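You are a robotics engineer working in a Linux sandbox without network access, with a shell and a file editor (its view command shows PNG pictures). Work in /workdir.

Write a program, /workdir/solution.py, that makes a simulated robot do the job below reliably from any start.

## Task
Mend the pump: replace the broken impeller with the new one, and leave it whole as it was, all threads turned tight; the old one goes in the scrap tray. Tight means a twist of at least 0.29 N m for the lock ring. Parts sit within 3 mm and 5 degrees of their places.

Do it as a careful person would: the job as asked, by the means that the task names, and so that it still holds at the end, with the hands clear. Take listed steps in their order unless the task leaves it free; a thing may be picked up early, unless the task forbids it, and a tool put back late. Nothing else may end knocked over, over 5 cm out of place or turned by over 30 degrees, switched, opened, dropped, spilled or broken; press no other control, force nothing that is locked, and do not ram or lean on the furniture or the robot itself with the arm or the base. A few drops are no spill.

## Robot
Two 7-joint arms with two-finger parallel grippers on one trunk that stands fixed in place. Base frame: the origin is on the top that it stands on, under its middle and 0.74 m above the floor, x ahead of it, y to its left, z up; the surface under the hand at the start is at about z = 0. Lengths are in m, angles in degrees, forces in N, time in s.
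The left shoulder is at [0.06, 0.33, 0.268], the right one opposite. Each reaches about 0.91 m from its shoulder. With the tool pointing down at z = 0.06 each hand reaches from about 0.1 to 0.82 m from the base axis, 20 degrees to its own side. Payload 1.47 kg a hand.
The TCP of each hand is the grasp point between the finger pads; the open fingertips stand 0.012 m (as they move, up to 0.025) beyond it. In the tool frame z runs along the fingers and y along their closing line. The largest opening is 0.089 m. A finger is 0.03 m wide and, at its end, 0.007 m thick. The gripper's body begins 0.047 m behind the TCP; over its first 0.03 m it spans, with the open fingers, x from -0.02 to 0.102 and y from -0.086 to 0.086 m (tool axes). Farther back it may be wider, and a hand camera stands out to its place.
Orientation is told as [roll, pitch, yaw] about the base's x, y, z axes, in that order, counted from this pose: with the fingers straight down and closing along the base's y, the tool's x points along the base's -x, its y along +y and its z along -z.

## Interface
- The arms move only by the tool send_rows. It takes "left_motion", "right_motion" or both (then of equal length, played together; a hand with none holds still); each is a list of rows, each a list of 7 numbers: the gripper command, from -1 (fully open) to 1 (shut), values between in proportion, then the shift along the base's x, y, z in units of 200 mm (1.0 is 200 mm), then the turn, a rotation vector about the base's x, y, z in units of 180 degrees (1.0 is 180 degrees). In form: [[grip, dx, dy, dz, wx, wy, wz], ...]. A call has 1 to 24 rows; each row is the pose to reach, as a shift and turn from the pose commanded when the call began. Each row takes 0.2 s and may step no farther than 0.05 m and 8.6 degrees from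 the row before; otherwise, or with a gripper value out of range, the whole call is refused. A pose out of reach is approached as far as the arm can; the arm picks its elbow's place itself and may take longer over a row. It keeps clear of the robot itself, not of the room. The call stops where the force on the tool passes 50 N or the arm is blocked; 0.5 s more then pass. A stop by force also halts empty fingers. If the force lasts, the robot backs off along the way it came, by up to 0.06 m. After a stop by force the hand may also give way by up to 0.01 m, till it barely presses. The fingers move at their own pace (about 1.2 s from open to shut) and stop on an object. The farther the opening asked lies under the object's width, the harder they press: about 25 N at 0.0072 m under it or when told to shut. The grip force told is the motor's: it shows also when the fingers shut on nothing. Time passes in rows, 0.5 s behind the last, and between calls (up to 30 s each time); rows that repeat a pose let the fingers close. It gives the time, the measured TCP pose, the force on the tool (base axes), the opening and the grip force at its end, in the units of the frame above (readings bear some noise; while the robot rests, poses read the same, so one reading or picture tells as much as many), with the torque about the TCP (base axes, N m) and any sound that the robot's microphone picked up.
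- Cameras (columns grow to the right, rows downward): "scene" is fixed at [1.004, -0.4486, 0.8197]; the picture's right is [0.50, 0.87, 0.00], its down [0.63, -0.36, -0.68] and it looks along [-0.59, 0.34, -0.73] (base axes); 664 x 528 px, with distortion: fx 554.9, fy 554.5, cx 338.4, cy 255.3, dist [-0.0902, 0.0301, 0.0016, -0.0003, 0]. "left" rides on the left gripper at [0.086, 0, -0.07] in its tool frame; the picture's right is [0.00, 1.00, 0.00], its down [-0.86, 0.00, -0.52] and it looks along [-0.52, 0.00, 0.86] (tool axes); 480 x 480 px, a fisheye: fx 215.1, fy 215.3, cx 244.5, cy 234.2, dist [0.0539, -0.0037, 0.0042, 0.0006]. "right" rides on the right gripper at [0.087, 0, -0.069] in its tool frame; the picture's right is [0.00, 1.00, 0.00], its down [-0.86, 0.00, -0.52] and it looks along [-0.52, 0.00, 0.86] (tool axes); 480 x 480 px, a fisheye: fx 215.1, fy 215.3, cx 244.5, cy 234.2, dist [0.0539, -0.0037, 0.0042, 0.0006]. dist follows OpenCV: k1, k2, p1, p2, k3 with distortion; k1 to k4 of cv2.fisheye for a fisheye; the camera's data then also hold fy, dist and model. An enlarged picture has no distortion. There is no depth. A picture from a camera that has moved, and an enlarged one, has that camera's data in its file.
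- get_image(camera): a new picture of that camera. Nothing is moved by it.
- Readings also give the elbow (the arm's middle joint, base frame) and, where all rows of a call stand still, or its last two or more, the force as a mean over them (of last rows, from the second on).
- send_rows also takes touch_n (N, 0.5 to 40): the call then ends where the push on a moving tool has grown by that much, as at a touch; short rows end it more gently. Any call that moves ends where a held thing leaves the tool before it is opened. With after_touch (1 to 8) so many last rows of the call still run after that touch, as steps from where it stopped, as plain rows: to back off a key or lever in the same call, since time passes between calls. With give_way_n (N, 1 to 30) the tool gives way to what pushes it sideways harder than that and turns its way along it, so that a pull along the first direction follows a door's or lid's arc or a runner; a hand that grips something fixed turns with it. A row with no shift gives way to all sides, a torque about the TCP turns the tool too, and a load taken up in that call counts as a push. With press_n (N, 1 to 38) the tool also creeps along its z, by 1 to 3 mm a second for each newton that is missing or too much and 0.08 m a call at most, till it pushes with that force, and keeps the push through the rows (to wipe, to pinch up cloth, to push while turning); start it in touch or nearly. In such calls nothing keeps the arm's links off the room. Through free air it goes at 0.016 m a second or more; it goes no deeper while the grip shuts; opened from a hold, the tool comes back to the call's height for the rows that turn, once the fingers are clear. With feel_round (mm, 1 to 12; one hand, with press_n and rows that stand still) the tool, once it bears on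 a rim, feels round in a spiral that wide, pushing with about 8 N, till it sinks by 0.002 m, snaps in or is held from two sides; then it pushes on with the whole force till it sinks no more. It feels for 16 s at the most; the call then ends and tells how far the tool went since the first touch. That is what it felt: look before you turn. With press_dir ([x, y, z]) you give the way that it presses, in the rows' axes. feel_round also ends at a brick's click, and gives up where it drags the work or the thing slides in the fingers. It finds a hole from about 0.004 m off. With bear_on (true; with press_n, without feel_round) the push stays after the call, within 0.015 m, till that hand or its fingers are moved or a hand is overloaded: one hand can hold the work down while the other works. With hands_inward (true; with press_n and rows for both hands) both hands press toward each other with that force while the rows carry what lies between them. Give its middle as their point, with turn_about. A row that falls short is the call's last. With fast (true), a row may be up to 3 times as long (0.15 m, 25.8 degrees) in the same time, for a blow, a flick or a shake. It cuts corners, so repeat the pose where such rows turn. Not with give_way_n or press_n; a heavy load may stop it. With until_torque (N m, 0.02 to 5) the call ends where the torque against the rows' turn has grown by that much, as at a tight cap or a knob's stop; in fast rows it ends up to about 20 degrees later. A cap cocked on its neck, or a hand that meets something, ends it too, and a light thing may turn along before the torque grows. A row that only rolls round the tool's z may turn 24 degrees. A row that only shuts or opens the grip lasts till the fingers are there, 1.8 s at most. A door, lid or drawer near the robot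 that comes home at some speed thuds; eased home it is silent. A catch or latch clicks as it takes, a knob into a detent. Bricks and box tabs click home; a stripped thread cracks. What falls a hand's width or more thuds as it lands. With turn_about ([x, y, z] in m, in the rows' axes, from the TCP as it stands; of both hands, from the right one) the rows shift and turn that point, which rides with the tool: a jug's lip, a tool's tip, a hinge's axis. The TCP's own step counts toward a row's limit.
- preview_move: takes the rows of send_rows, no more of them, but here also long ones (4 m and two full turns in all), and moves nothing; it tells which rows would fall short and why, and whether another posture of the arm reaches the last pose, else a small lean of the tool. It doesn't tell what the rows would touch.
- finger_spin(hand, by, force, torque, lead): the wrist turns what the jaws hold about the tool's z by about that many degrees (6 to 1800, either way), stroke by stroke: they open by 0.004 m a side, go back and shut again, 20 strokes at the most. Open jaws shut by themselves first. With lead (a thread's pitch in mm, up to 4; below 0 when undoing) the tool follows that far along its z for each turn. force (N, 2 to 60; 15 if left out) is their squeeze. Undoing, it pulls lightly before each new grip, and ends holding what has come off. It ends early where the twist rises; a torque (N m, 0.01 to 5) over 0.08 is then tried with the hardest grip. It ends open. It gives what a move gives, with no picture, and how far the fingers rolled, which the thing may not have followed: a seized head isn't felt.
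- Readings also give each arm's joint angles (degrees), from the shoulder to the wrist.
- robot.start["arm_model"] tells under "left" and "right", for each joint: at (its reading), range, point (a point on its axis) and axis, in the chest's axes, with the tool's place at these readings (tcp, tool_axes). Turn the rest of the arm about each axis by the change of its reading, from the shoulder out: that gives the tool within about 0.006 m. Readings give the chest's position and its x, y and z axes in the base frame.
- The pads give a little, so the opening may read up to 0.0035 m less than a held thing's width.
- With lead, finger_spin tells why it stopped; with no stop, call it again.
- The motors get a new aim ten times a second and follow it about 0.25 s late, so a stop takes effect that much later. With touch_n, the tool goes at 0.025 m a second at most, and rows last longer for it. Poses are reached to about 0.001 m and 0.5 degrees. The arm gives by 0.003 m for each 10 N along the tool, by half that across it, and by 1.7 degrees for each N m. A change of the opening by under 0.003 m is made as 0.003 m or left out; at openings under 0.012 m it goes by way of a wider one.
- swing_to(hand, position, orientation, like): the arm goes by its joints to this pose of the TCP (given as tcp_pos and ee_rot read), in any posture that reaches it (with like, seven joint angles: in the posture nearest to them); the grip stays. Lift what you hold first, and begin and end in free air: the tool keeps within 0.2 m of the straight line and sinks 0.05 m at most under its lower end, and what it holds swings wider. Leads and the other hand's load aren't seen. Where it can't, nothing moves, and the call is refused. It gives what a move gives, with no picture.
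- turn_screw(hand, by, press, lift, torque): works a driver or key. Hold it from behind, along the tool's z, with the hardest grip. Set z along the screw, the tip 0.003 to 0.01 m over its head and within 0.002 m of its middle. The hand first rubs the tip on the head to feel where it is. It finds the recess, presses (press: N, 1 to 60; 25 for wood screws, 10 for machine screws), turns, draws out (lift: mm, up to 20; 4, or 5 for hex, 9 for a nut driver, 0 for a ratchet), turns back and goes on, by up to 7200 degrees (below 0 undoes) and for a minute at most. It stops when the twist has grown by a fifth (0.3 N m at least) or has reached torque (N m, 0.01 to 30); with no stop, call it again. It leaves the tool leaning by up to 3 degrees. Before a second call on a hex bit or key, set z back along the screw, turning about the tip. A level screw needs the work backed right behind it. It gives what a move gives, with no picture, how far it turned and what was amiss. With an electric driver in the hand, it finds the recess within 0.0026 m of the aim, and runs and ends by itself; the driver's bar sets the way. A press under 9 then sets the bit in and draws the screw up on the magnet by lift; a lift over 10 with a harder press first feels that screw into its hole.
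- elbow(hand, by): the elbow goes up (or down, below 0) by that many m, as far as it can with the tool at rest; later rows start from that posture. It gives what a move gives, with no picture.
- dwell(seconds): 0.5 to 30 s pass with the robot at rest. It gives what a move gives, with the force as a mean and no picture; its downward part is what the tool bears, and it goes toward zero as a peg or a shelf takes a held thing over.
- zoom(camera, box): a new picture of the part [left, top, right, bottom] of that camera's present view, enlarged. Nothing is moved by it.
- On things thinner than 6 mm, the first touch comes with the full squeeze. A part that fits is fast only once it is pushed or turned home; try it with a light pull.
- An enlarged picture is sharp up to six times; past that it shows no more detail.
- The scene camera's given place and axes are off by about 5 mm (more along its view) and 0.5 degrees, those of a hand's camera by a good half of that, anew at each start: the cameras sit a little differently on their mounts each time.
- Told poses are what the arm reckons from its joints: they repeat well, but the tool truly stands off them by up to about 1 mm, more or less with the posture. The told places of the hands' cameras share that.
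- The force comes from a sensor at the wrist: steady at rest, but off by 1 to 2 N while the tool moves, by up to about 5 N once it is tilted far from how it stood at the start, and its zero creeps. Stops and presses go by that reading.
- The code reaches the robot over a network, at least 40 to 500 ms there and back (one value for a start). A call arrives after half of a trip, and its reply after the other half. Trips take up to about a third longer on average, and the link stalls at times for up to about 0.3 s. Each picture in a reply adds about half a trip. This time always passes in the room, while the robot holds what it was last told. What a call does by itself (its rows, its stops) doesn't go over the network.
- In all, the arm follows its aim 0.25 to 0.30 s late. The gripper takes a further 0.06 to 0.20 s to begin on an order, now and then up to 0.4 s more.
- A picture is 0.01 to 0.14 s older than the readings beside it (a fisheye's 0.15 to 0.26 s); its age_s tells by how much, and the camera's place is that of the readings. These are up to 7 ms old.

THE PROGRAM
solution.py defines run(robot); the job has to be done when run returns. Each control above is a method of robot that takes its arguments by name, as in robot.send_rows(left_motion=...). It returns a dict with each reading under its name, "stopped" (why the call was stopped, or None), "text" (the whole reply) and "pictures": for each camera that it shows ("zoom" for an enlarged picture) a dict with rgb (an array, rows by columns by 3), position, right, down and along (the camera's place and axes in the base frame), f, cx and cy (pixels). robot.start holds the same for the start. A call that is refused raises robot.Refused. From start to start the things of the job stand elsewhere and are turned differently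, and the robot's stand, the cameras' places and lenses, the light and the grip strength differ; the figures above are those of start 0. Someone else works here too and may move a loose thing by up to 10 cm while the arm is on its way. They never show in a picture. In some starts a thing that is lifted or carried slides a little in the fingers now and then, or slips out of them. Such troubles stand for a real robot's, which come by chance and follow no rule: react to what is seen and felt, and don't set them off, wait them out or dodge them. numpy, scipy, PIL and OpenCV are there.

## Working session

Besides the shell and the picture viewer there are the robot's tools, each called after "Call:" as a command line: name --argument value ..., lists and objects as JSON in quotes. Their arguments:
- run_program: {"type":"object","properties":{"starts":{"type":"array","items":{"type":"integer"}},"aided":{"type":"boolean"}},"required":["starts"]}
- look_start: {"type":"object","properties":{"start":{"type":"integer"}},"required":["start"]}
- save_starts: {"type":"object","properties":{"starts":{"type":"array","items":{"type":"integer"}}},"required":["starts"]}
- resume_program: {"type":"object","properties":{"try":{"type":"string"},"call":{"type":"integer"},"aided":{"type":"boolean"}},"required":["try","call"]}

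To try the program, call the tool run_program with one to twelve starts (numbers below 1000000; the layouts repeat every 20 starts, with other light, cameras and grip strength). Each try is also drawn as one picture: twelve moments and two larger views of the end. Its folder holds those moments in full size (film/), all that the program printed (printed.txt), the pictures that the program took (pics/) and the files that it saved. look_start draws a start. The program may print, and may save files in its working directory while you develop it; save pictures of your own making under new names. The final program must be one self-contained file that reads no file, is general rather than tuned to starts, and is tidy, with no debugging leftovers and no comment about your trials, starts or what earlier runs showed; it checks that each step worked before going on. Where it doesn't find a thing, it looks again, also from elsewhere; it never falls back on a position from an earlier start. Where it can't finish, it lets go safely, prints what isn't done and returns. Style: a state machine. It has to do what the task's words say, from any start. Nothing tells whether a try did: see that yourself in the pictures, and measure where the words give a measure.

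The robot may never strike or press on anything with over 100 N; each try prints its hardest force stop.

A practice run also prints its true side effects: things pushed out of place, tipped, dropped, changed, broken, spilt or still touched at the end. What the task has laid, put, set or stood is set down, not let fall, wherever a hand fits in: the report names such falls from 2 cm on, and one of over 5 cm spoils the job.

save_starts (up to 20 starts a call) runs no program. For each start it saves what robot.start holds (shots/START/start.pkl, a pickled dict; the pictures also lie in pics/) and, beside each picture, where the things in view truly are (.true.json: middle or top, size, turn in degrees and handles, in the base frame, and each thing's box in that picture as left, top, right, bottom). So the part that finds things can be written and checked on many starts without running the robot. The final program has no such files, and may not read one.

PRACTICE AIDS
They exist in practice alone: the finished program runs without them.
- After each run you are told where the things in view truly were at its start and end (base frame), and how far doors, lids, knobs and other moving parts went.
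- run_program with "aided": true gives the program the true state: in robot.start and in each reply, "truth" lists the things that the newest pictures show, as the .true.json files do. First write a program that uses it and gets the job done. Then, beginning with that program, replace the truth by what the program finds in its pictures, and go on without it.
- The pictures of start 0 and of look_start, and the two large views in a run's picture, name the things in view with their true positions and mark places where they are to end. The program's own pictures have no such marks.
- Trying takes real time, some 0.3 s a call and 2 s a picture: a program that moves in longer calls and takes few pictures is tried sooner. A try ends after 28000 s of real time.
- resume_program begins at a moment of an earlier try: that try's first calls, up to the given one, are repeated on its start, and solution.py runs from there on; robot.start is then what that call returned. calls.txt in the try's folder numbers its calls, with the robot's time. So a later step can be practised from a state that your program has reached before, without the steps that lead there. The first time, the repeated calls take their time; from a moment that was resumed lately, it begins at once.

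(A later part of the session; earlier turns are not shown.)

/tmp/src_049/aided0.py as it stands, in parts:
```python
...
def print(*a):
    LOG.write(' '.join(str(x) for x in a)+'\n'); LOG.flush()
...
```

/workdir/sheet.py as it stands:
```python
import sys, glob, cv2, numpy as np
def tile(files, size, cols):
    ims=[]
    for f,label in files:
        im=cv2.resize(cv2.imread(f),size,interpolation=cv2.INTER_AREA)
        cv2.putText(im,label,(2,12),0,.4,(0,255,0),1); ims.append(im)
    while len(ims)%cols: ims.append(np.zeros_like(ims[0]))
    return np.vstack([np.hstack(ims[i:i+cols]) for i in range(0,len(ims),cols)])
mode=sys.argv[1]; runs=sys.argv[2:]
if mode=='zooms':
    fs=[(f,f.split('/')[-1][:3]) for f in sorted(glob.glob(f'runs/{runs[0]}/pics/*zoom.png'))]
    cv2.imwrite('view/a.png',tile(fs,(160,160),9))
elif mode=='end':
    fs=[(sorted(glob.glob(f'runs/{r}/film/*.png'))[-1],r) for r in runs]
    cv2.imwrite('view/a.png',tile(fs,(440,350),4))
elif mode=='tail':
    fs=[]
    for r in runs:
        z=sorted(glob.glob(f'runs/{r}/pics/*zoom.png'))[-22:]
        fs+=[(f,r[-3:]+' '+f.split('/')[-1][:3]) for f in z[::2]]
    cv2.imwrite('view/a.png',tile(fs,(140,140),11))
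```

View /workdir/view/b.png

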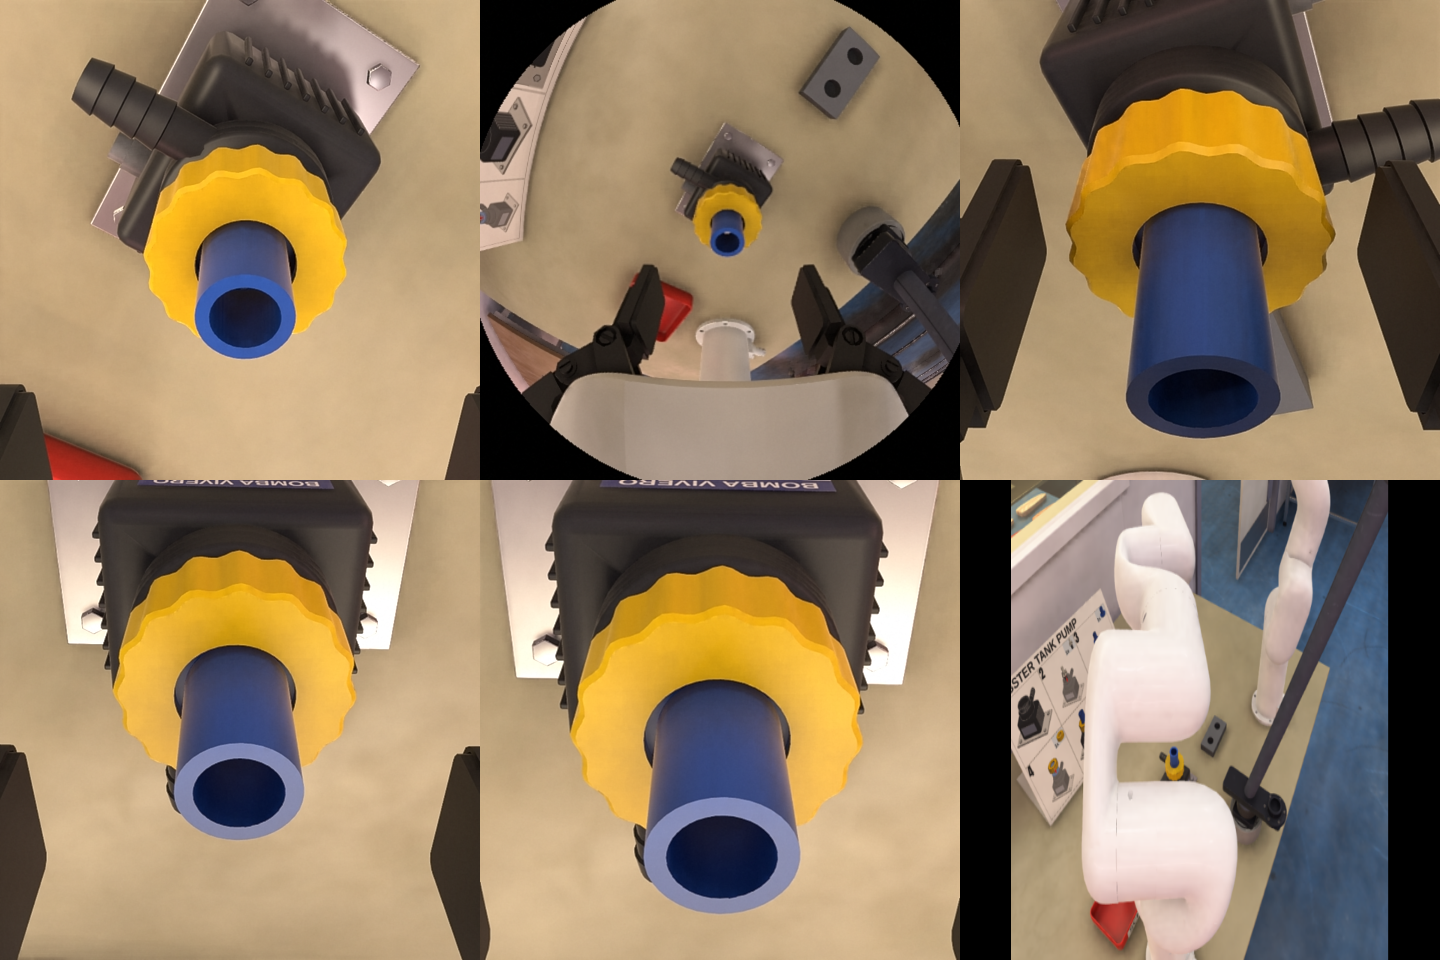

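Call:
run_program --starts '[300,301,302,303,304,305,306,307,308,309]' --aided false

```text
start 300: the program ran to its end; ended at 605 s after 436 calls; force stops 0; side effects: none; picture: runs/053_start300/film.png
truly, at the start (base frame, m): new impeller middle [0.673, -0.264, 0.035], turned -25.0 degrees; pump cover middle [0.55, -0.075, 0.108], turned 0.0 degrees; lock ring middle [0.55, -0.075, 0.089], turned 0.0 degrees; pump scrap top [0.28, -0.075, 0.004], turned 0.0 degrees; leaflet middle [0.534, 0.17, 0.133], turned 4.0 degrees; scrap tray middle [0.28, -0.075, 0.015], turned 0.0 degrees; impeller holder middle [0.623, -0.22, 0.009], turned -15.0 degrees
truly, at the end (base frame, m): new impeller middle [0.55, -0.075, 0.075], turned -2.0 degrees; pump cover middle [0.55, -0.075, 0.108], turned 2.0 degrees; lock ring middle [0.55, -0.075, 0.089], turned 87.0 degrees; broken impeller middle [0.292, -0.076, 0.039], turned 20.0 degrees; pump scrap top [0.28, -0.075, 0.004], turned 0.0 degrees; leaflet middle [0.534, 0.17, 0.133], turned 4.0 degrees; impeller holder middle [0.623, -0.22, 0.009], turned -15.0 degrees; scrap tray middle [0.28, -0.075, 0.015], turned 0.0 degrees
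The pump is mended; its lock ring was turned tight with 0.45 N m.

start 301: the program ran to its end; ended at 607 s after 463 calls; force stops 0; side effects: none; picture: runs/053_start301/film.png
truly, at the start (base frame, m): new impeller middle [0.38, -0.03, 0.035], turned 90.0 degrees; pump cover middle [0.45, 0.075, 0.108], turned 180.0 degrees; lock ring middle [0.45, 0.075, 0.089], turned 180.0 degrees; pump scrap top [0.72, 0.075, 0.004], turned 180.0 degrees; leaflet middle [0.59, -0.211, 0.133], turned 173.0 degrees; impeller holder middle [0.26, 0.11, 0.009], turned 180.0 degrees
truly, at the end (base frame, m): pump cover middle [0.45, 0.074, 0.108], turned 176.0 degrees; lock ring middle [0.45, 0.075, 0.089], turned -85.0 degrees; broken impeller middle [0.718, 0.077, 0.039], turned 162.0 degrees; pump scrap top [0.72, 0.075, 0.004], turned 180.0 degrees; impeller holder middle [0.26, 0.11, 0.009], turned 180.0 degrees; leaflet middle [0.59, -0.211, 0.133], turned 173.0 degrees; scrap tray middle [0.72, 0.075, 0.015], turned 180.0 degrees
The pump is mended; its lock ring was turned tight with 0.45 N m.

start 302: the program ran to its end; ended at 716 s after 511 calls; force stops 0; side effects: none; picture: runs/053_start302/film.png
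truly, at the start (base frame, m): new impeller middle [0.153, -0.068, 0.035], turned 30.0 degrees; pump cover middle [0.275, 0.05, 0.108], turned -90.0 degrees; lock ring middle [0.275, 0.05, 0.089], turned -90.0 degrees; broken impeller middle [0.275, 0.05, 0.075], turned -90.0 degrees; pump scrap top [0.275, 0.32, 0.004], turned -90.0 degrees; leaflet middle [0.607, 0.079, 0.133], turned -101.0 degrees; scrap tray middle [0.275, 0.32, 0.015], turned -90.0 degrees
truly, at the end (base frame, m): pump cover middle [0.276, 0.051, 0.108], turned -156.0 degrees; lock ring middle [0.275, 0.05, 0.089], turned -7.0 degrees; broken impeller middle [0.273, 0.307, 0.039], turned -163.0 degrees; pump scrap top [0.275, 0.32, 0.004], turned -90.0 degrees; impeller holder middle [0.147, -0.135, 0.009], turned -119.0 degrees; leaflet middle [0.607, 0.079, 0.133], turned -101.0 degrees; scrap tray middle [0.275, 0.32, 0.015], turned -90.0 degrees
The pump is mended; its lock ring was turned tight with 0.45 N m.

start 303: the program ran to its end; ended at 734 s after 494 calls; force stops 0; side effects: none; picture: runs/053_start303/film.png
truly, at the start (base frame, m): new impeller middle [0.34, 0.059, 0.035], turned 92.0 degrees; pump cover middle [0.275, 0.15, 0.108], turned -90.0 degrees; lock ring middle [0.275, 0.15, 0.089], turned -90.0 degrees; pump scrap top [0.275, 0.42, 0.004], turned -90.0 degrees; leaflet middle [0.54, 0.147, 0.133], turned -75.0 degrees; impeller holder middle [0.24, -0.04, 0.009], turned -90.0 degrees; scrap tray middle [0.275, 0.42, 0.015], turned -90.0 degrees
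truly, at the end (base frame, m): pump cover middle [0.274, 0.15, 0.108], turned -123.0 degrees; lock ring middle [0.275, 0.15, 0.089], turned -5.0 degrees; broken impeller middle [0.272, 0.412, 0.039], turned 57.0 degrees; pump scrap top [0.275, 0.42, 0.004], turned -90.0 degrees; leaflet middle [0.54, 0.147, 0.133], turned -75.0 degrees; impeller holder middle [0.24, -0.04, 0.009], turned -90.0 degrees; scrap tray middle [0.275, 0.42, 0.015], turned -90.0 degrees
The cover slipped out of the fingers.
The broken impeller slipped out of the fingers.
The cover slipped out of the fingers.
The pump is mended; its lock ring was turned tight with 0.45 N m.

start 304: the program ran to its end; ended at 662 s after 443 calls; force stops 0; side effects: none; picture: runs/053_start304/film.png
truly, at the start (base frame, m): new impeller middle [0.121, -0.143, 0.035], turned 158.0 degrees; pump cover middle [0.225, 0.0, 0.108], turned -90.0 degrees; lock ring middle [0.225, 0.0, 0.089], turned -90.0 degrees; pump scrap top [0.225, 0.27, 0.004], turned -90.0 degrees; leaflet middle [0.539, 0.013, 0.133], turned -108.0 degrees; impeller holder middle [0.19, -0.19, 0.009], turned -90.0 degrees; scrap tray middle [0.225, 0.27, 0.015], turned -90.0 degrees
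truly, at the end (base frame, m): pump cover middle [0.226, -0.001, 0.108], turned -88.0 degrees; lock ring middle [0.225, 0.0, 0.089], turned -1.0 degrees; broken impeller middle [0.227, 0.258, 0.039], turned 10.0 degrees; pump scrap top [0.225, 0.27, 0.004], turned -90.0 degrees; impeller holder middle [0.19, -0.19, 0.009], turned -90.0 degrees; leaflet middle [0.539, 0.013, 0.133], turned -108.0 degrees; scrap tray middle [0.225, 0.27, 0.015], turned -90.0 degrees
The pump is mended; its lock ring was turned tight with 0.45 N m.

start 305: the program ran to its end; ended at 674 s after 446 calls; force stops 0; side effects: none; picture: runs/053_start305/film.png
truly, at the start (base frame, m): new impeller middle [0.218, -0.072, 0.035], turned 117.0 degrees; pump cover middle [0.275, 0.1, 0.108], turned -90.0 degrees; lock ring middle [0.275, 0.1, 0.089], turned -90.0 degrees; broken impeller middle [0.275, 0.1, 0.075], turned -90.0 degrees; pump scrap top [0.275, 0.37, 0.004], turned -90.0 degrees; leaflet middle [0.488, 0.224, 0.133], turned -89.0 degrees; scrap tray middle [0.275, 0.37, 0.015], turned -90.0 degrees; impeller holder middle [0.262, -0.07, 0.009], turned -124.0 degrees
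truly, at the end (base frame, m): pump cover middle [0.274, 0.099, 0.108], turned -91.0 degrees; lock ring middle [0.275, 0.1, 0.089], turned -8.0 degrees; broken impeller middle [0.278, 0.363, 0.039], turned 25.0 degrees; leaflet middle [0.488, 0.224, 0.133], turned -89.0 degrees; impeller holder middle [0.262, -0.07, 0.009], turned -124.0 degrees; scrap tray middle [0.275, 0.37, 0.015], turned -90.0 degrees
The pump is mended; its lock ring was turned tight with 0.45 N m.

start 306: the program ran to its end; ended at 695 s after 440 calls; force stops 0; side effects: none; picture: runs/053_start306/film.png
truly, at the start (base frame, m): new impeller middle [0.661, -0.285, 0.035], turned 0.0 degrees; pump cover middle [0.55, -0.075, 0.108], turned 0.0 degrees; lock ring middle [0.55, -0.075, 0.089], turned 0.0 degrees; pump scrap top [0.28, -0.075, 0.004], turned 0.0 degrees; scrap tray middle [0.28, -0.075, 0.015], turned 0.0 degrees; leaflet middle [0.652, 0.295, 0.133], turned 20.0 degrees
truly, at the end (base frame, m): new impeller middle [0.551, -0.075, 0.075], turned 23.0 degrees; pump cover middle [0.55, -0.075, 0.108], turned 4.0 degrees; lock ring middle [0.55, -0.075, 0.089], turned 89.0 degrees; broken impeller middle [0.289, -0.071, 0.039], turned 51.0 degrees; pump scrap top [0.28, -0.075, 0.004], turned 0.0 degrees; impeller holder middle [0.74, -0.11, 0.009], turned 0.0 degrees; scrap tray middle [0.28, -0.075, 0.015], turned 0.0 degrees
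The pump is mended; its lock ring was turned tight with 0.45 N m.

start 307: the program ran to its end; ended at 662 s after 452 calls; force stops 0; side effects: none; picture: runs/053_start307/film.png
truly, at the start (base frame, m): new impeller middle [0.486, 0.115, 0.039], turned 131.0 degrees; pump cover middle [0.55, 0.075, 0.108], turned 180.0 degrees; lock ring middle [0.55, 0.075, 0.089], turned 180.0 degrees; pump scrap top [0.82, 0.075, 0.004], turned 180.0 degrees; impeller holder middle [0.36, 0.11, 0.009], turned 180.0 degrees; leaflet middle [0.667, -0.222, 0.133], turned -175.0 degrees
truly, at the end (base frame, m): pump cover middle [0.551, 0.075, 0.108], turned 176.0 degrees; lock ring middle [0.55, 0.075, 0.089], turned -95.0 degrees; broken impeller middle [0.803, 0.084, 0.039], turned -81.0 degrees; pump scrap top [0.82, 0.075, 0.004], turned 180.0 degrees; impeller holder middle [0.36, 0.11, 0.009], turned 180.0 degrees; leaflet middle [0.667, -0.222, 0.133], turned -175.0 degrees; scrap tray middle [0.82, 0.075, 0.015], turned 180.0 degrees
The pump is mended; its lock ring was turned tight with 0.45 N m.

start 308: the program ran to its end; ended at 732 s after 444 calls; force stops 0; side effects: none; picture: runs/053_start308/film.png
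truly, at the start (base frame, m): new impeller middle [0.387, 0.033, 0.035], turned -13.0 degrees; pump cover middle [0.275, 0.1, 0.108], turned -90.0 degrees; lock ring middle [0.275, 0.1, 0.089], turned -90.0 degrees; broken impeller middle [0.275, 0.1, 0.075], turned -90.0 degrees; pump scrap top [0.275, 0.37, 0.004], turned -90.0 degrees; leaflet middle [0.635, 0.161, 0.133], turned -100.0 degrees; impeller holder middle [0.24, -0.09, 0.009], turned -90.0 degrees; scrap tray middle [0.275, 0.37, 0.015], turned -90.0 degrees
truly, at the end (base frame, m): pump cover middle [0.275, 0.1, 0.108], turned -90.0 degrees; lock ring middle [0.275, 0.1, 0.089], turned -10.0 degrees; broken impeller middle [0.279, 0.362, 0.039], turned -125.0 degrees; pump scrap top [0.275, 0.37, 0.004], turned -90.0 degrees; impeller holder middle [0.24, -0.09, 0.009], turned -90.0 degrees; scrap tray middle [0.275, 0.37, 0.015], turned -90.0 degrees; leaflet middle [0.635, 0.161, 0.133], turned -100.0 degrees
The pump is mended; its lock ring was turned tight with 0.45 N m.

start 309: the program ran to its end; ended at 761 s after 452 calls; force stops 0; side effects: none; picture: runs/053_start309/film.png
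truly, at the start (base frame, m): new impeller middle [0.439, -0.04, 0.035], turned -122.0 degrees; pump cover middle [0.55, -0.075, 0.108], turned 0.0 degrees; lock ring middle [0.55, -0.075, 0.089], turned 0.0 degrees; pump scrap top [0.28, -0.075, 0.004], turned 0.0 degrees; scrap tray middle [0.28, -0.075, 0.015], turned 0.0 degrees; leaflet middle [0.677, 0.205, 0.133], turned -14.0 degrees
truly, at the end (base frame, m): new impeller middle [0.55, -0.075, 0.075], turned -131.0 degrees; pump cover middle [0.551, -0.075, 0.108], turned 0.0 degrees; lock ring middle [0.55, -0.075, 0.089], turned -13.0 degrees; broken impeller middle [0.293, -0.064, 0.039], turned -69.0 degrees; pump scrap top [0.28, -0.075, 0.004], turned 0.0 degrees; impeller holder middle [0.74, -0.11, 0.009], turned 0.0 degrees; leaflet middle [0.677, 0.205, 0.133], turned -14.0 degrees; scrap tray middle [0.28, -0.075, 0.015], turned 0.0 degrees
The pump is mended; its lock ring was turned tight with 0.45 N m.
```

```bash
cd /workdir && cp solution.py /tmp/solution_final_053.py && md5sum solution.py runs/052_start310/solution.py runs/053_start309/solution.py && python3 sheet.py end 053_start300 053_start301 053_start302 053_start303 053_start304 053_start305 053_start306 053_start307 053_start308 053_start309; tail -42 runs/053_start309/calls.txt | tr '\n' ';'; echo; echo; tail -42 runs/053_start300/calls.txt | tr '\n' ';'; echo; grep -n -A22 "def spin" solution.py; grep -n -E "^(PITCH|TORQUE|HOME|STROKE|ENTRIES)" -A1 solution.py
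```

```text
1319d763e89eeb40d01f6b4b4c4f3b2a  solution.py
1319d763e89eeb40d01f6b4b4c4f3b2a  runs/052_start310/solution.py
1319d763e89eeb40d01f6b4b4c4f3b2a  runs/053_start309/solution.py
411 661.7 s send_rows;412 665.6 s send_rows;413 667.0 s send_rows;414 668.3 s send_rows;415 669.6 s send_rows;416 670.9 s send_rows;417 672.2 s send_rows;418 673.3 s send_rows;419 673.6 s zoom;420 676.4 s send_rows;421 680.2 s send_rows;422 682.7 s send_rows;423 686.6 s send_rows;424 687.9 s send_rows;425 689.2 s send_rows;426 690.5 s send_rows;427 691.8 s send_rows;428 693.1 s send_rows;429 694.2 s send_rows;430 694.6 s zoom;431 697.3 s send_rows;432 701.0 s send_rows;433 703.1 s send_rows;434 707.0 s send_rows;435 708.3 s send_rows;436 709.6 s send_rows;437 710.9 s send_rows;438 712.2 s send_rows;439 713.6 s send_rows;440 714.6 s send_rows;441 715.0 s zoom;442 734.0 s finger_spin;443 746.8 s finger_spin;444 748.3 s send_rows;445 750.4 s send_rows;446 751.5 s send_rows;447 751.9 s zoom;448 753.3 s send_rows;449 753.6 s zoom;450 755.6 s send_rows;451 759.7 s send_rows;452 761.1 s send_rows;

395 521.0 s send_rows;396 524.4 s send_rows;397 525.4 s send_rows;398 526.4 s send_rows;399 527.4 s send_rows;400 528.4 s send_rows;401 529.4 s send_rows;402 530.2 s send_rows;403 530.3 s zoom;404 532.1 s send_rows;405 535.6 s send_rows;406 537.4 s send_rows;407 541.0 s send_rows;408 542.0 s send_rows;409 543.0 s send_rows;410 544.0 s send_rows;411 545.1 s send_rows;412 546.1 s send_rows;413 546.9 s send_rows;414 547.0 s zoom;415 548.8 s send_rows;416 552.2 s send_rows;417 554.0 s send_rows;418 557.4 s send_rows;419 558.4 s send_rows;420 559.4 s send_rows;421 560.4 s send_rows;422 561.4 s send_rows;423 562.5 s send_rows;424 563.2 s send_rows;425 563.3 s zoom;426 581.8 s finger_spin;427 594.2 s finger_spin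;428 595.2 s send_rows;429 597.0 s send_rows;430 597.8 s send_rows;431 597.9 s zoom;432 598.9 s send_rows;433 599.0 s zoom;434 600.5 s send_rows;435 604.3 s send_rows;436 605.3 s send_rows;
773:    def spin(self, angle, torque, pitch):
774-        """Screw in what is between the fingers, stroke by stroke. Gives whether that ended at the torque."""
775-        reply = self.readings.latest = self.robot.finger_spin(hand=self.side, by=angle, force=25, torque=torque,
776-                                                              lead=1000 * pitch)
777-        self.aim = self.tool
778-        return "rose to the torque" in reply["text"]
779-
780-    def reaches(self, goals):
781-        """Whether the arm can pass through these frames in turn."""
782-        frames, start = [], self.aim
783-        for goal in goals:
784-            frames += self.line(start, goal, 0.25, 60.0)
785-            start = goal
786-        try:
787-            return "fall short" not in self.robot.preview_move(**self.rows(frames))["text"]
788-        except self.robot.Refused:
789-            return False
790-
791-
792-# ---------------------------------------------------------------------------- the job
793-
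794-ASIDE, TRAY, PUMP = "off the pump", "in the scrap tray", "in its place on the pump"
795-STEPS = [(RING, ASIDE), (COVER, ASIDE), (OLD, TRAY), (NEW, PUMP), (COVER, PUMP), (RING, PUMP)]
799:ENTRIES = {NEW: Entry(0.103, 0.075, 0.040), COVER: Entry(0.121, 0.091, 0.085), RING: Entry(0.143, 0.095, 0.0855)}
800-
--
813:STROKE = 130.0         # a stroke on the ring runs between these twists to either side
814:PITCH = 0.002
815-HOLDER_HEIGHT = 0.018
--
817:HOME = 0.0023          # the ring counts as home this near to the height that it had at first
818:TORQUE = 0.45          # well over the 0.29 that counts as tight
819-SURE, GOOD, LIKELY = 0.8, 0.65, 0.5      # scores of a fit
```

View /workdir/view/a.png

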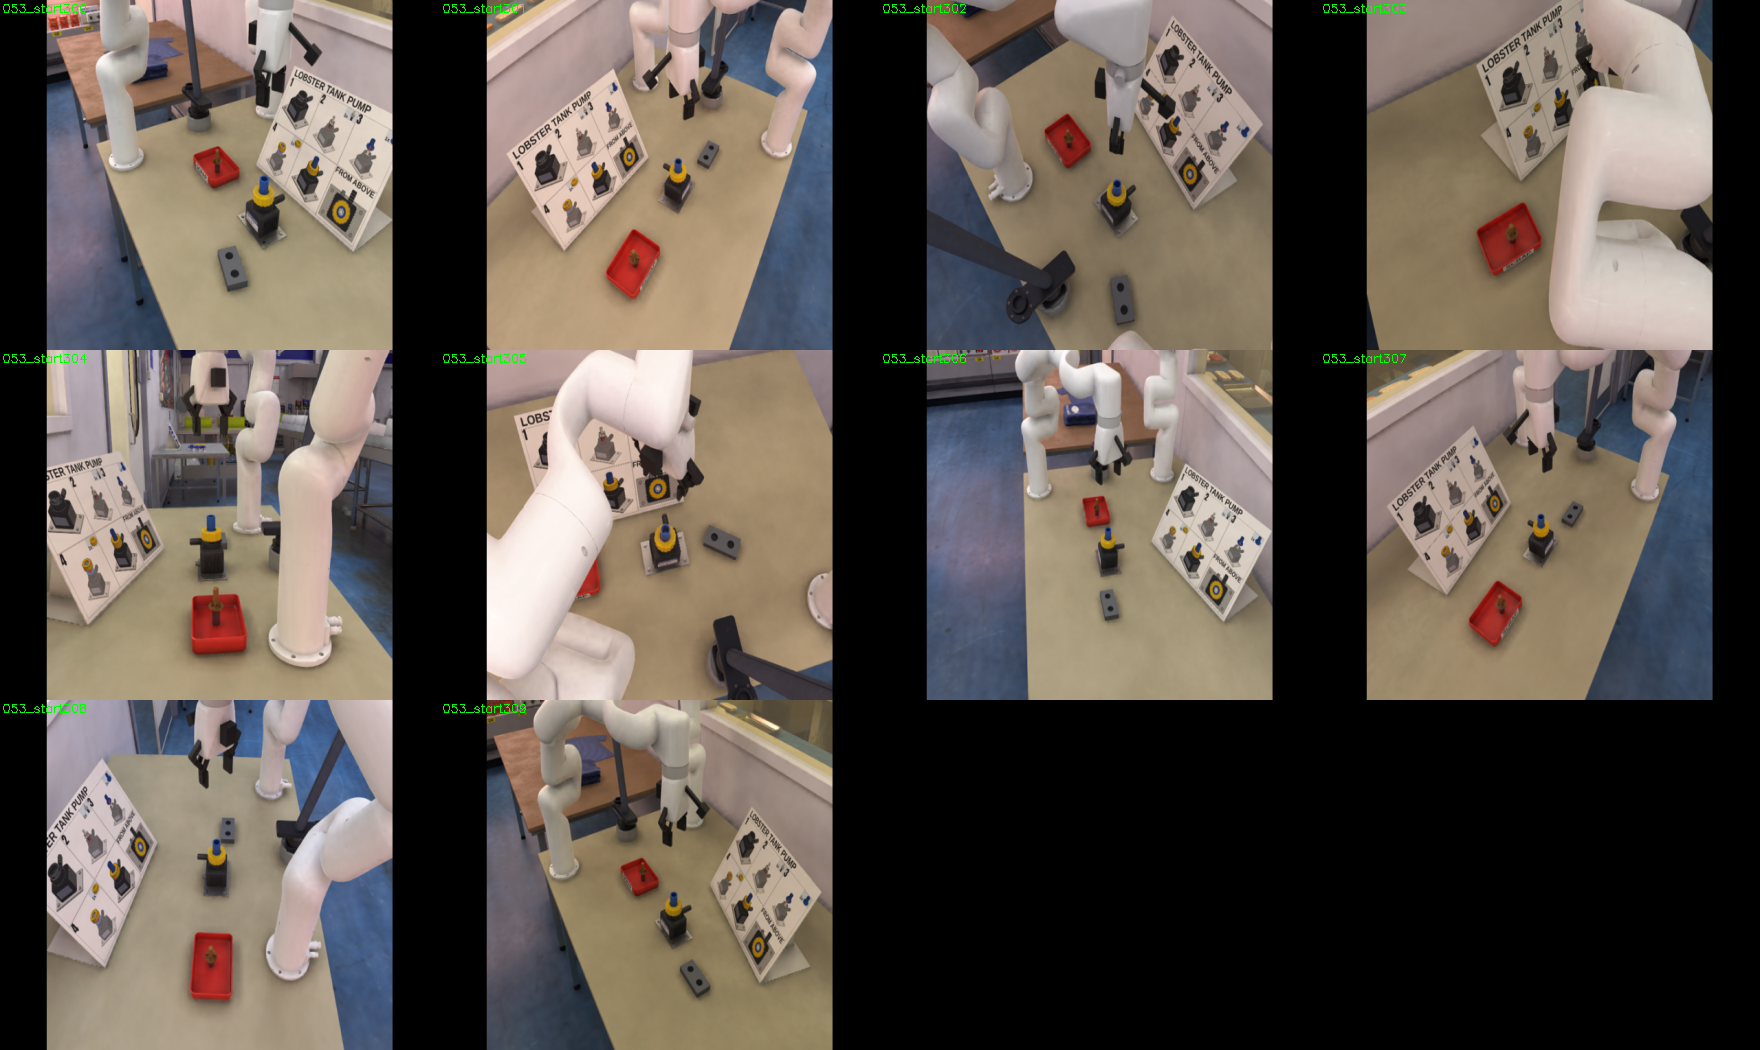

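View /workdir/runs/053_start303/film.png

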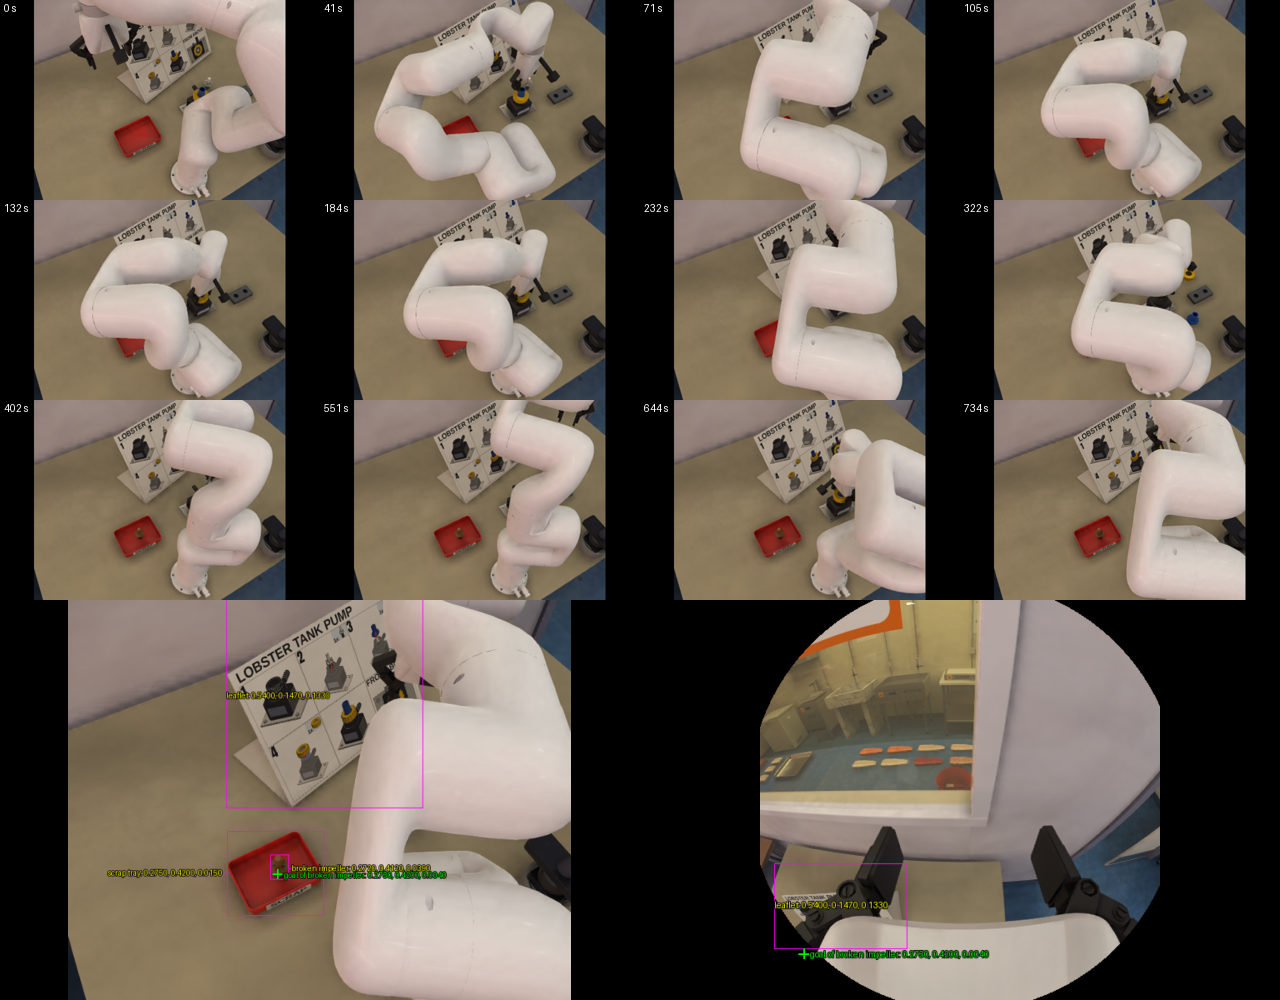

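```bash
cd /workdir && cat > solution.py <<'E'
import numpy as np
def run(robot):
    r = robot.start
    print(r["text"][:900])
    side = min(("left", "right"), key=lambda s: r[s + "_tcp_pos"][2])
    def rows(rs):
        return robot.send_rows(**{side + "_motion": rs})
    def show(tag, r):
        print(tag, "yaw %.1f" % r[side + "_ee_rot"][2], "z %.4f" % r[side + "_tcp_pos"][2], "tz %.3f" % r[side + "_wrist_torque"][2], "gap %.4f" % r[side + "_finger_gap"], r["stopped"])
    show("open", r)
    r = rows([[1, 0, 0, 0, 0, 0, 0]] * 8); show("shut", r)
    for i in range(8):
        r = rows([[1, 0, 0, 0, 0, 0, -0.5 / 180]] * 3); show("tighten", r)
        if abs(r[side + "_wrist_torque"][2]) > 0.36:
            break
    for i in range(16):
        r = rows([[1, 0, 0, 0, 0, 0, 0.6 / 180]] * 3); show("undo", r)
E
```

```text
(no output)
```

Call:
resume_program --try "053_start309" --call 443

```text
start 309: the program ran to its end; ended at 783 s after 21 calls; force stops 0; side effects: pump ring is still touched; picture: runs/054_start309/film.png
truly, at the start (base frame, m): new impeller middle [0.439, -0.04, 0.035], turned -122.0 degrees; pump cover middle [0.55, -0.075, 0.108], turned 0.0 degrees; lock ring middle [0.55, -0.075, 0.089], turned 0.0 degrees; pump scrap top [0.28, -0.075, 0.004], turned 0.0 degrees; scrap tray middle [0.28, -0.075, 0.015], turned 0.0 degrees; leaflet middle [0.677, 0.205, 0.133], turned -14.0 degrees
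truly, at the end (base frame, m): new impeller middle [0.55, -0.075, 0.075], turned -131.0 degrees; pump cover middle [0.551, -0.075, 0.108], turned 0.0 degrees; lock ring middle [0.55, -0.075, 0.089], turned -13.0 degrees; broken impeller middle [0.293, -0.064, 0.039], turned -69.0 degrees; pump scrap top [0.28, -0.075, 0.004], turned 0.0 degrees; impeller holder middle [0.74, -0.11, 0.009], turned 0.0 degrees; scrap tray middle [0.28, -0.075, 0.015], turned 0.0 degrees; leaflet middle [0.677, 0.205, 0.133], turned -14.0 degrees
t: 746.8
left_tcp_pos: [0.6099, 0.33, 0.7201]
left_ee_rot: [-0.4, 69.9, 179.8]
left_wrist_force: [-3.2, -1.5, 2.2]
left_mean force: [-3.26, -1.63, 2.18]
left_wrist_torque: [0.05, 0.15, 0.22]
left_finger_gap: 0.0889
left_finger_force: 0.1
left_joint angles: [1.3, -13.3, -1.0, 87.3, -0.9, 36.0, 0.5]
left_elbow: [0.0441, 0.331, 0.565]
right_tcp_pos: [0.5498, -0.0732, 0.1035]
right_ee_rot: [0.1, -0.3, 91.8]
right_wrist_force: [-0.4, 0.0, 0.2]
right_mean force: [-0.19, 0.03, 0.04]
right_wrist_torque: [0.0, -0.05, 0.03]
right_finger_gap: 0.0706
right_finger_force: 0.0
right_joint angles: [34.5, 24.0, -7.7, 106.8, 4.5, 49.3, 112.7]
right_elbow: [0.2008, -0.241, 0.5141]
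chest position: [0.0, 0.0002, 0.2679]
chest axes: [[1.0, 0.0, 0.0], [0.0, 1.0, 0.0], [0.0, 0.0, 1.0]]
fingers rolled: 0.0
strokes: 2
stopped: the twist at the wrist rose to the torque asked for
open yaw 91.8 z 0.1035 tz 0.030 gap 0.0706 the twist at the wrist rose to the torque asked for
shut yaw 91.8 z 0.1033 tz 0.130 gap 0.0562 None
tighten yaw 91.6 z 0.1031 tz 0.050 gap 0.0562 None
tighten yaw 91.1 z 0.1031 tz 0.130 gap 0.0562 None
tighten yaw 90.9 z 0.1033 tz 0.050 gap 0.0562 None
tighten yaw 90.6 z 0.1034 tz 0.710 gap 0.0566 None
undo yaw 90.5 z 0.1037 tz 0.080 gap 0.0566 None
undo yaw 90.9 z 0.1040 tz -0.270 gap 0.0562 None
undo yaw 91.3 z 0.1042 tz 0.050 gap 0.0562 None
undo yaw 91.6 z 0.1040 tz 0.060 gap 0.0562 None
undo yaw 92.0 z 0.1040 tz -0.200 gap 0.0562 None
undo yaw 92.3 z 0.1042 tz -0.510 gap 0.0562 None
undo yaw 92.8 z 0.1042 tz -0.500 gap 0.0566 None
undo yaw 93.3 z 0.1041 tz -0.600 gap 0.0566 None
undo yaw 93.8 z 0.1042 tz -0.610 gap 0.0566 None
undo yaw 94.3 z 0.1042 tz -0.540 gap 0.0566 None
undo yaw 95.3 z 0.1040 tz -0.590 gap 0.0569 None
undo yaw 95.8 z 0.1038 tz -0.580 gap 0.0569 None
undo yaw 96.3 z 0.1037 tz -0.610 gap 0.0569 None
undo yaw 96.9 z 0.1034 tz -0.650 gap 0.0569 None
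undo yaw 97.4 z 0.1033 tz -0.560 gap 0.0573 None
undo yaw 97.9 z 0.1031 tz -0.630 gap 0.0573 None
```

Call:
resume_program --try "053_start300" --call 427

```text
start 300: the program ran to its end; ended at 625 s after 23 calls; force stops 0; side effects: pump ring is still touched; picture: runs/055_start300/film.png
truly, at the start (base frame, m): new impeller middle [0.673, -0.264, 0.035], turned -25.0 degrees; pump cover middle [0.55, -0.075, 0.108], turned 0.0 degrees; lock ring middle [0.55, -0.075, 0.089], turned 0.0 degrees; pump scrap top [0.28, -0.075, 0.004], turned 0.0 degrees; leaflet middle [0.534, 0.17, 0.133], turned 4.0 degrees; scrap tray middle [0.28, -0.075, 0.015], turned 0.0 degrees; impeller holder middle [0.623, -0.22, 0.009], turned -15.0 degrees
truly, at the end (base frame, m): new impeller middle [0.55, -0.075, 0.075], turned -2.0 degrees; pump cover middle [0.55, -0.075, 0.108], turned 2.0 degrees; lock ring middle [0.55, -0.075, 0.089], turned 87.0 degrees; broken impeller middle [0.292, -0.076, 0.039], turned 20.0 degrees; pump scrap top [0.28, -0.075, 0.004], turned 0.0 degrees; impeller holder middle [0.623, -0.22, 0.009], turned -15.0 degrees; leaflet middle [0.534, 0.17, 0.133], turned 4.0 degrees; scrap tray middle [0.28, -0.075, 0.015], turned 0.0 degrees
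t: 594.2
left_tcp_pos: [0.6096, 0.33, 0.7204]
left_ee_rot: [-0.3, 70.1, 179.7]
left_wrist_force: [-0.5, 0.1, 0.0]
left_mean force: [-0.58, 0.07, 0.03]
left_wrist_torque: [-0.01, -0.04, -0.01]
left_finger_gap: 0.0888
left_finger_force: 0.0
left_joint angles: [2.9, -13.4, -2.3, 87.7, -1.4, 35.6, 0.8]
left_elbow: [0.0431, 0.3329, 0.5651]
right_tcp_pos: [0.5506, -0.0745, 0.1037]
right_ee_rot: [0.0, 0.0, 90.6]
right_wrist_force: [0.1, -0.3, 0.0]
right_mean force: [0.02, -0.04, -0.01]
right_wrist_torque: [0.04, 0.03, 0.03]
right_finger_gap: 0.072
right_finger_force: 0.1
right_joint angles: [35.3, 24.2, -8.6, 106.7, 4.7, 49.5, 113.8]
right_elbow: [0.201, -0.2401, 0.5142]
chest position: [0.0001, 0.0001, 0.2679]
chest axes: [[1.0, 0.0, 0.0], [0.0, 1.0, 0.0], [0.0, 0.0, 1.0]]
fingers rolled: 0.0
strokes: 2
stopped: the twist at the wrist rose to the torque asked for
open yaw 90.6 z 0.1037 tz 0.030 gap 0.0720 the twist at the wrist rose to the torque asked for
shut yaw 90.6 z 0.1036 tz -0.090 gap 0.0580 None
tighten yaw 90.5 z 0.1035 tz 0.340 gap 0.0580 None
tighten yaw 90.1 z 0.1034 tz 0.240 gap 0.0580 None
tighten yaw 89.6 z 0.1032 tz 0.210 gap 0.0580 None
tighten yaw 89.2 z 0.1032 tz 0.270 gap 0.0580 None
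tighten yaw 88.6 z 0.1034 tz 0.220 gap 0.0580 None
tighten yaw 88.2 z 0.1035 tz 0.510 gap 0.0580 None
undo yaw 88.1 z 0.1037 tz -0.160 gap 0.0580 None
undo yaw 88.3 z 0.1039 tz -0.040 gap 0.0580 None
undo yaw 88.7 z 0.1042 tz -0.190 gap 0.0580 None
undo yaw 89.3 z 0.1042 tz -0.230 gap 0.0580 None
undo yaw 89.9 z 0.1042 tz -0.200 gap 0.0580 None
undo yaw 90.5 z 0.1041 tz -0.130 gap 0.0580 None
undo yaw 91.1 z 0.1042 tz -0.350 gap 0.0580 None
undo yaw 91.7 z 0.1040 tz -0.140 gap 0.0576 None
undo yaw 92.6 z 0.1039 tz -0.190 gap 0.0576 None
undo yaw 92.9 z 0.1037 tz -0.150 gap 0.0576 None
undo yaw 93.5 z 0.1037 tz -0.260 gap 0.0576 None
undo yaw 94.1 z 0.1037 tz -0.290 gap 0.0576 None
undo yaw 94.7 z 0.1037 tz -0.220 gap 0.0576 None
undo yaw 95.5 z 0.1036 tz -0.110 gap 0.0571 None
undo yaw 96.2 z 0.1036 tz -0.290 gap 0.0571 None
undo yaw 96.8 z 0.1035 tz -0.090 gap 0.0571 None
```

```bash
cd /workdir && cp solution.py /tmp/probe.py && cp /tmp/solution_final_053.py solution.py && md5sum solution.py
```

```text
1319d763e89eeb40d01f6b4b4c4f3b2a  solution.py
```

```bash
cd /workdir && cat > solution.py <<'E'
import numpy as np
def run(robot):
    r = robot.start
    side = min(("left", "right"), key=lambda s: r[s + "_tcp_pos"][2])
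    def rows(rs):
        return robot.send_rows(**{side + "_motion": rs})
    def show(tag, r):
        print(tag, "yaw %.1f" % r[side + "_ee_rot"][2], "tz %.3f" % r[side + "_wrist_torque"][2], "gap %.4f" % r[side + "_finger_gap"], r["stopped"])
    for k in range(8):
        r = rows([[1, 0, 0, 0, 0, 0, 0]] * 8); show("shut", r)
        if r[side + "_finger_gap"] < 0.0565:
            break
        rows([[-0.6, 0, 0, 0, 0, 0, 0]] * 5)
        rows([[-0.6, 0, 0, 0, 0, 0, 3 / 180]] * 3)
    for i in range(14):
        r = rows([[1, 0, 0, 0, 0, 0, 0.6 / 180]] * 3); show("undo", r)
    rows([[-0.6, 0, 0, 0, 0, 0, 0]] * 5)
E
```

```text
(no output)
```

Call:
resume_program --try "053_start300" --call 427

```text
start 300: the program ran to its end; ended at 636 s after 25 calls; force stops 0; side effects: none; picture: runs/056_start300/film.png
truly, at the start (base frame, m): new impeller middle [0.673, -0.264, 0.035], turned -25.0 degrees; pump cover middle [0.55, -0.075, 0.108], turned 0.0 degrees; lock ring middle [0.55, -0.075, 0.089], turned 0.0 degrees; pump scrap top [0.28, -0.075, 0.004], turned 0.0 degrees; leaflet middle [0.534, 0.17, 0.133], turned 4.0 degrees; scrap tray middle [0.28, -0.075, 0.015], turned 0.0 degrees; impeller holder middle [0.623, -0.22, 0.009], turned -15.0 degrees
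truly, at the end (base frame, m): pump cover middle [0.55, -0.075, 0.108], turned 2.0 degrees; lock ring middle [0.55, -0.075, 0.089], turned 88.0 degrees; broken impeller middle [0.292, -0.076, 0.039], turned 20.0 degrees; pump scrap top [0.28, -0.075, 0.004], turned 0.0 degrees; impeller holder middle [0.623, -0.22, 0.009], turned -15.0 degrees; leaflet middle [0.534, 0.17, 0.133], turned 4.0 degrees; scrap tray middle [0.28, -0.075, 0.015], turned 0.0 degrees
shut yaw 90.6 tz -0.090 gap 0.0580 None
shut yaw 93.7 tz 0.240 gap 0.0576 None
shut yaw 96.8 tz -0.030 gap 0.0571 None
shut yaw 99.6 tz 0.280 gap 0.0564 None
undo yaw 100.1 tz 0.150 gap 0.0564 None
undo yaw 100.7 tz -0.120 gap 0.0564 None
undo yaw 101.1 tz -0.170 gap 0.0564 None
undo yaw 101.5 tz -0.010 gap 0.0559 None
undo yaw 102.0 tz -0.230 gap 0.0559 None
undo yaw 102.4 tz -0.320 gap 0.0559 None
undo yaw 102.7 tz -0.330 gap 0.0559 None
undo yaw 103.2 tz -0.580 gap 0.0559 None
undo yaw 103.6 tz -0.590 gap 0.0564 None
undo yaw 104.1 tz -0.670 gap 0.0564 None
undo yaw 104.9 tz -0.700 gap 0.0564 None
undo yaw 105.5 tz -0.550 gap 0.0564 None
undo yaw 106.0 tz -0.600 gap 0.0569 None
undo yaw 106.5 tz -0.640 gap 0.0569 None
```

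```bash
cd /workdir && cp solution.py /tmp/probe2.py && cp /tmp/solution_final_053.py solution.py && md5sum solution.py runs/053_start300/solution.py && python3 -m py_compile solution.py
```

```text
1319d763e89eeb40d01f6b4b4c4f3b2a  solution.py
1319d763e89eeb40d01f6b4b4c4f3b2a  runs/053_start300/solution.py
```

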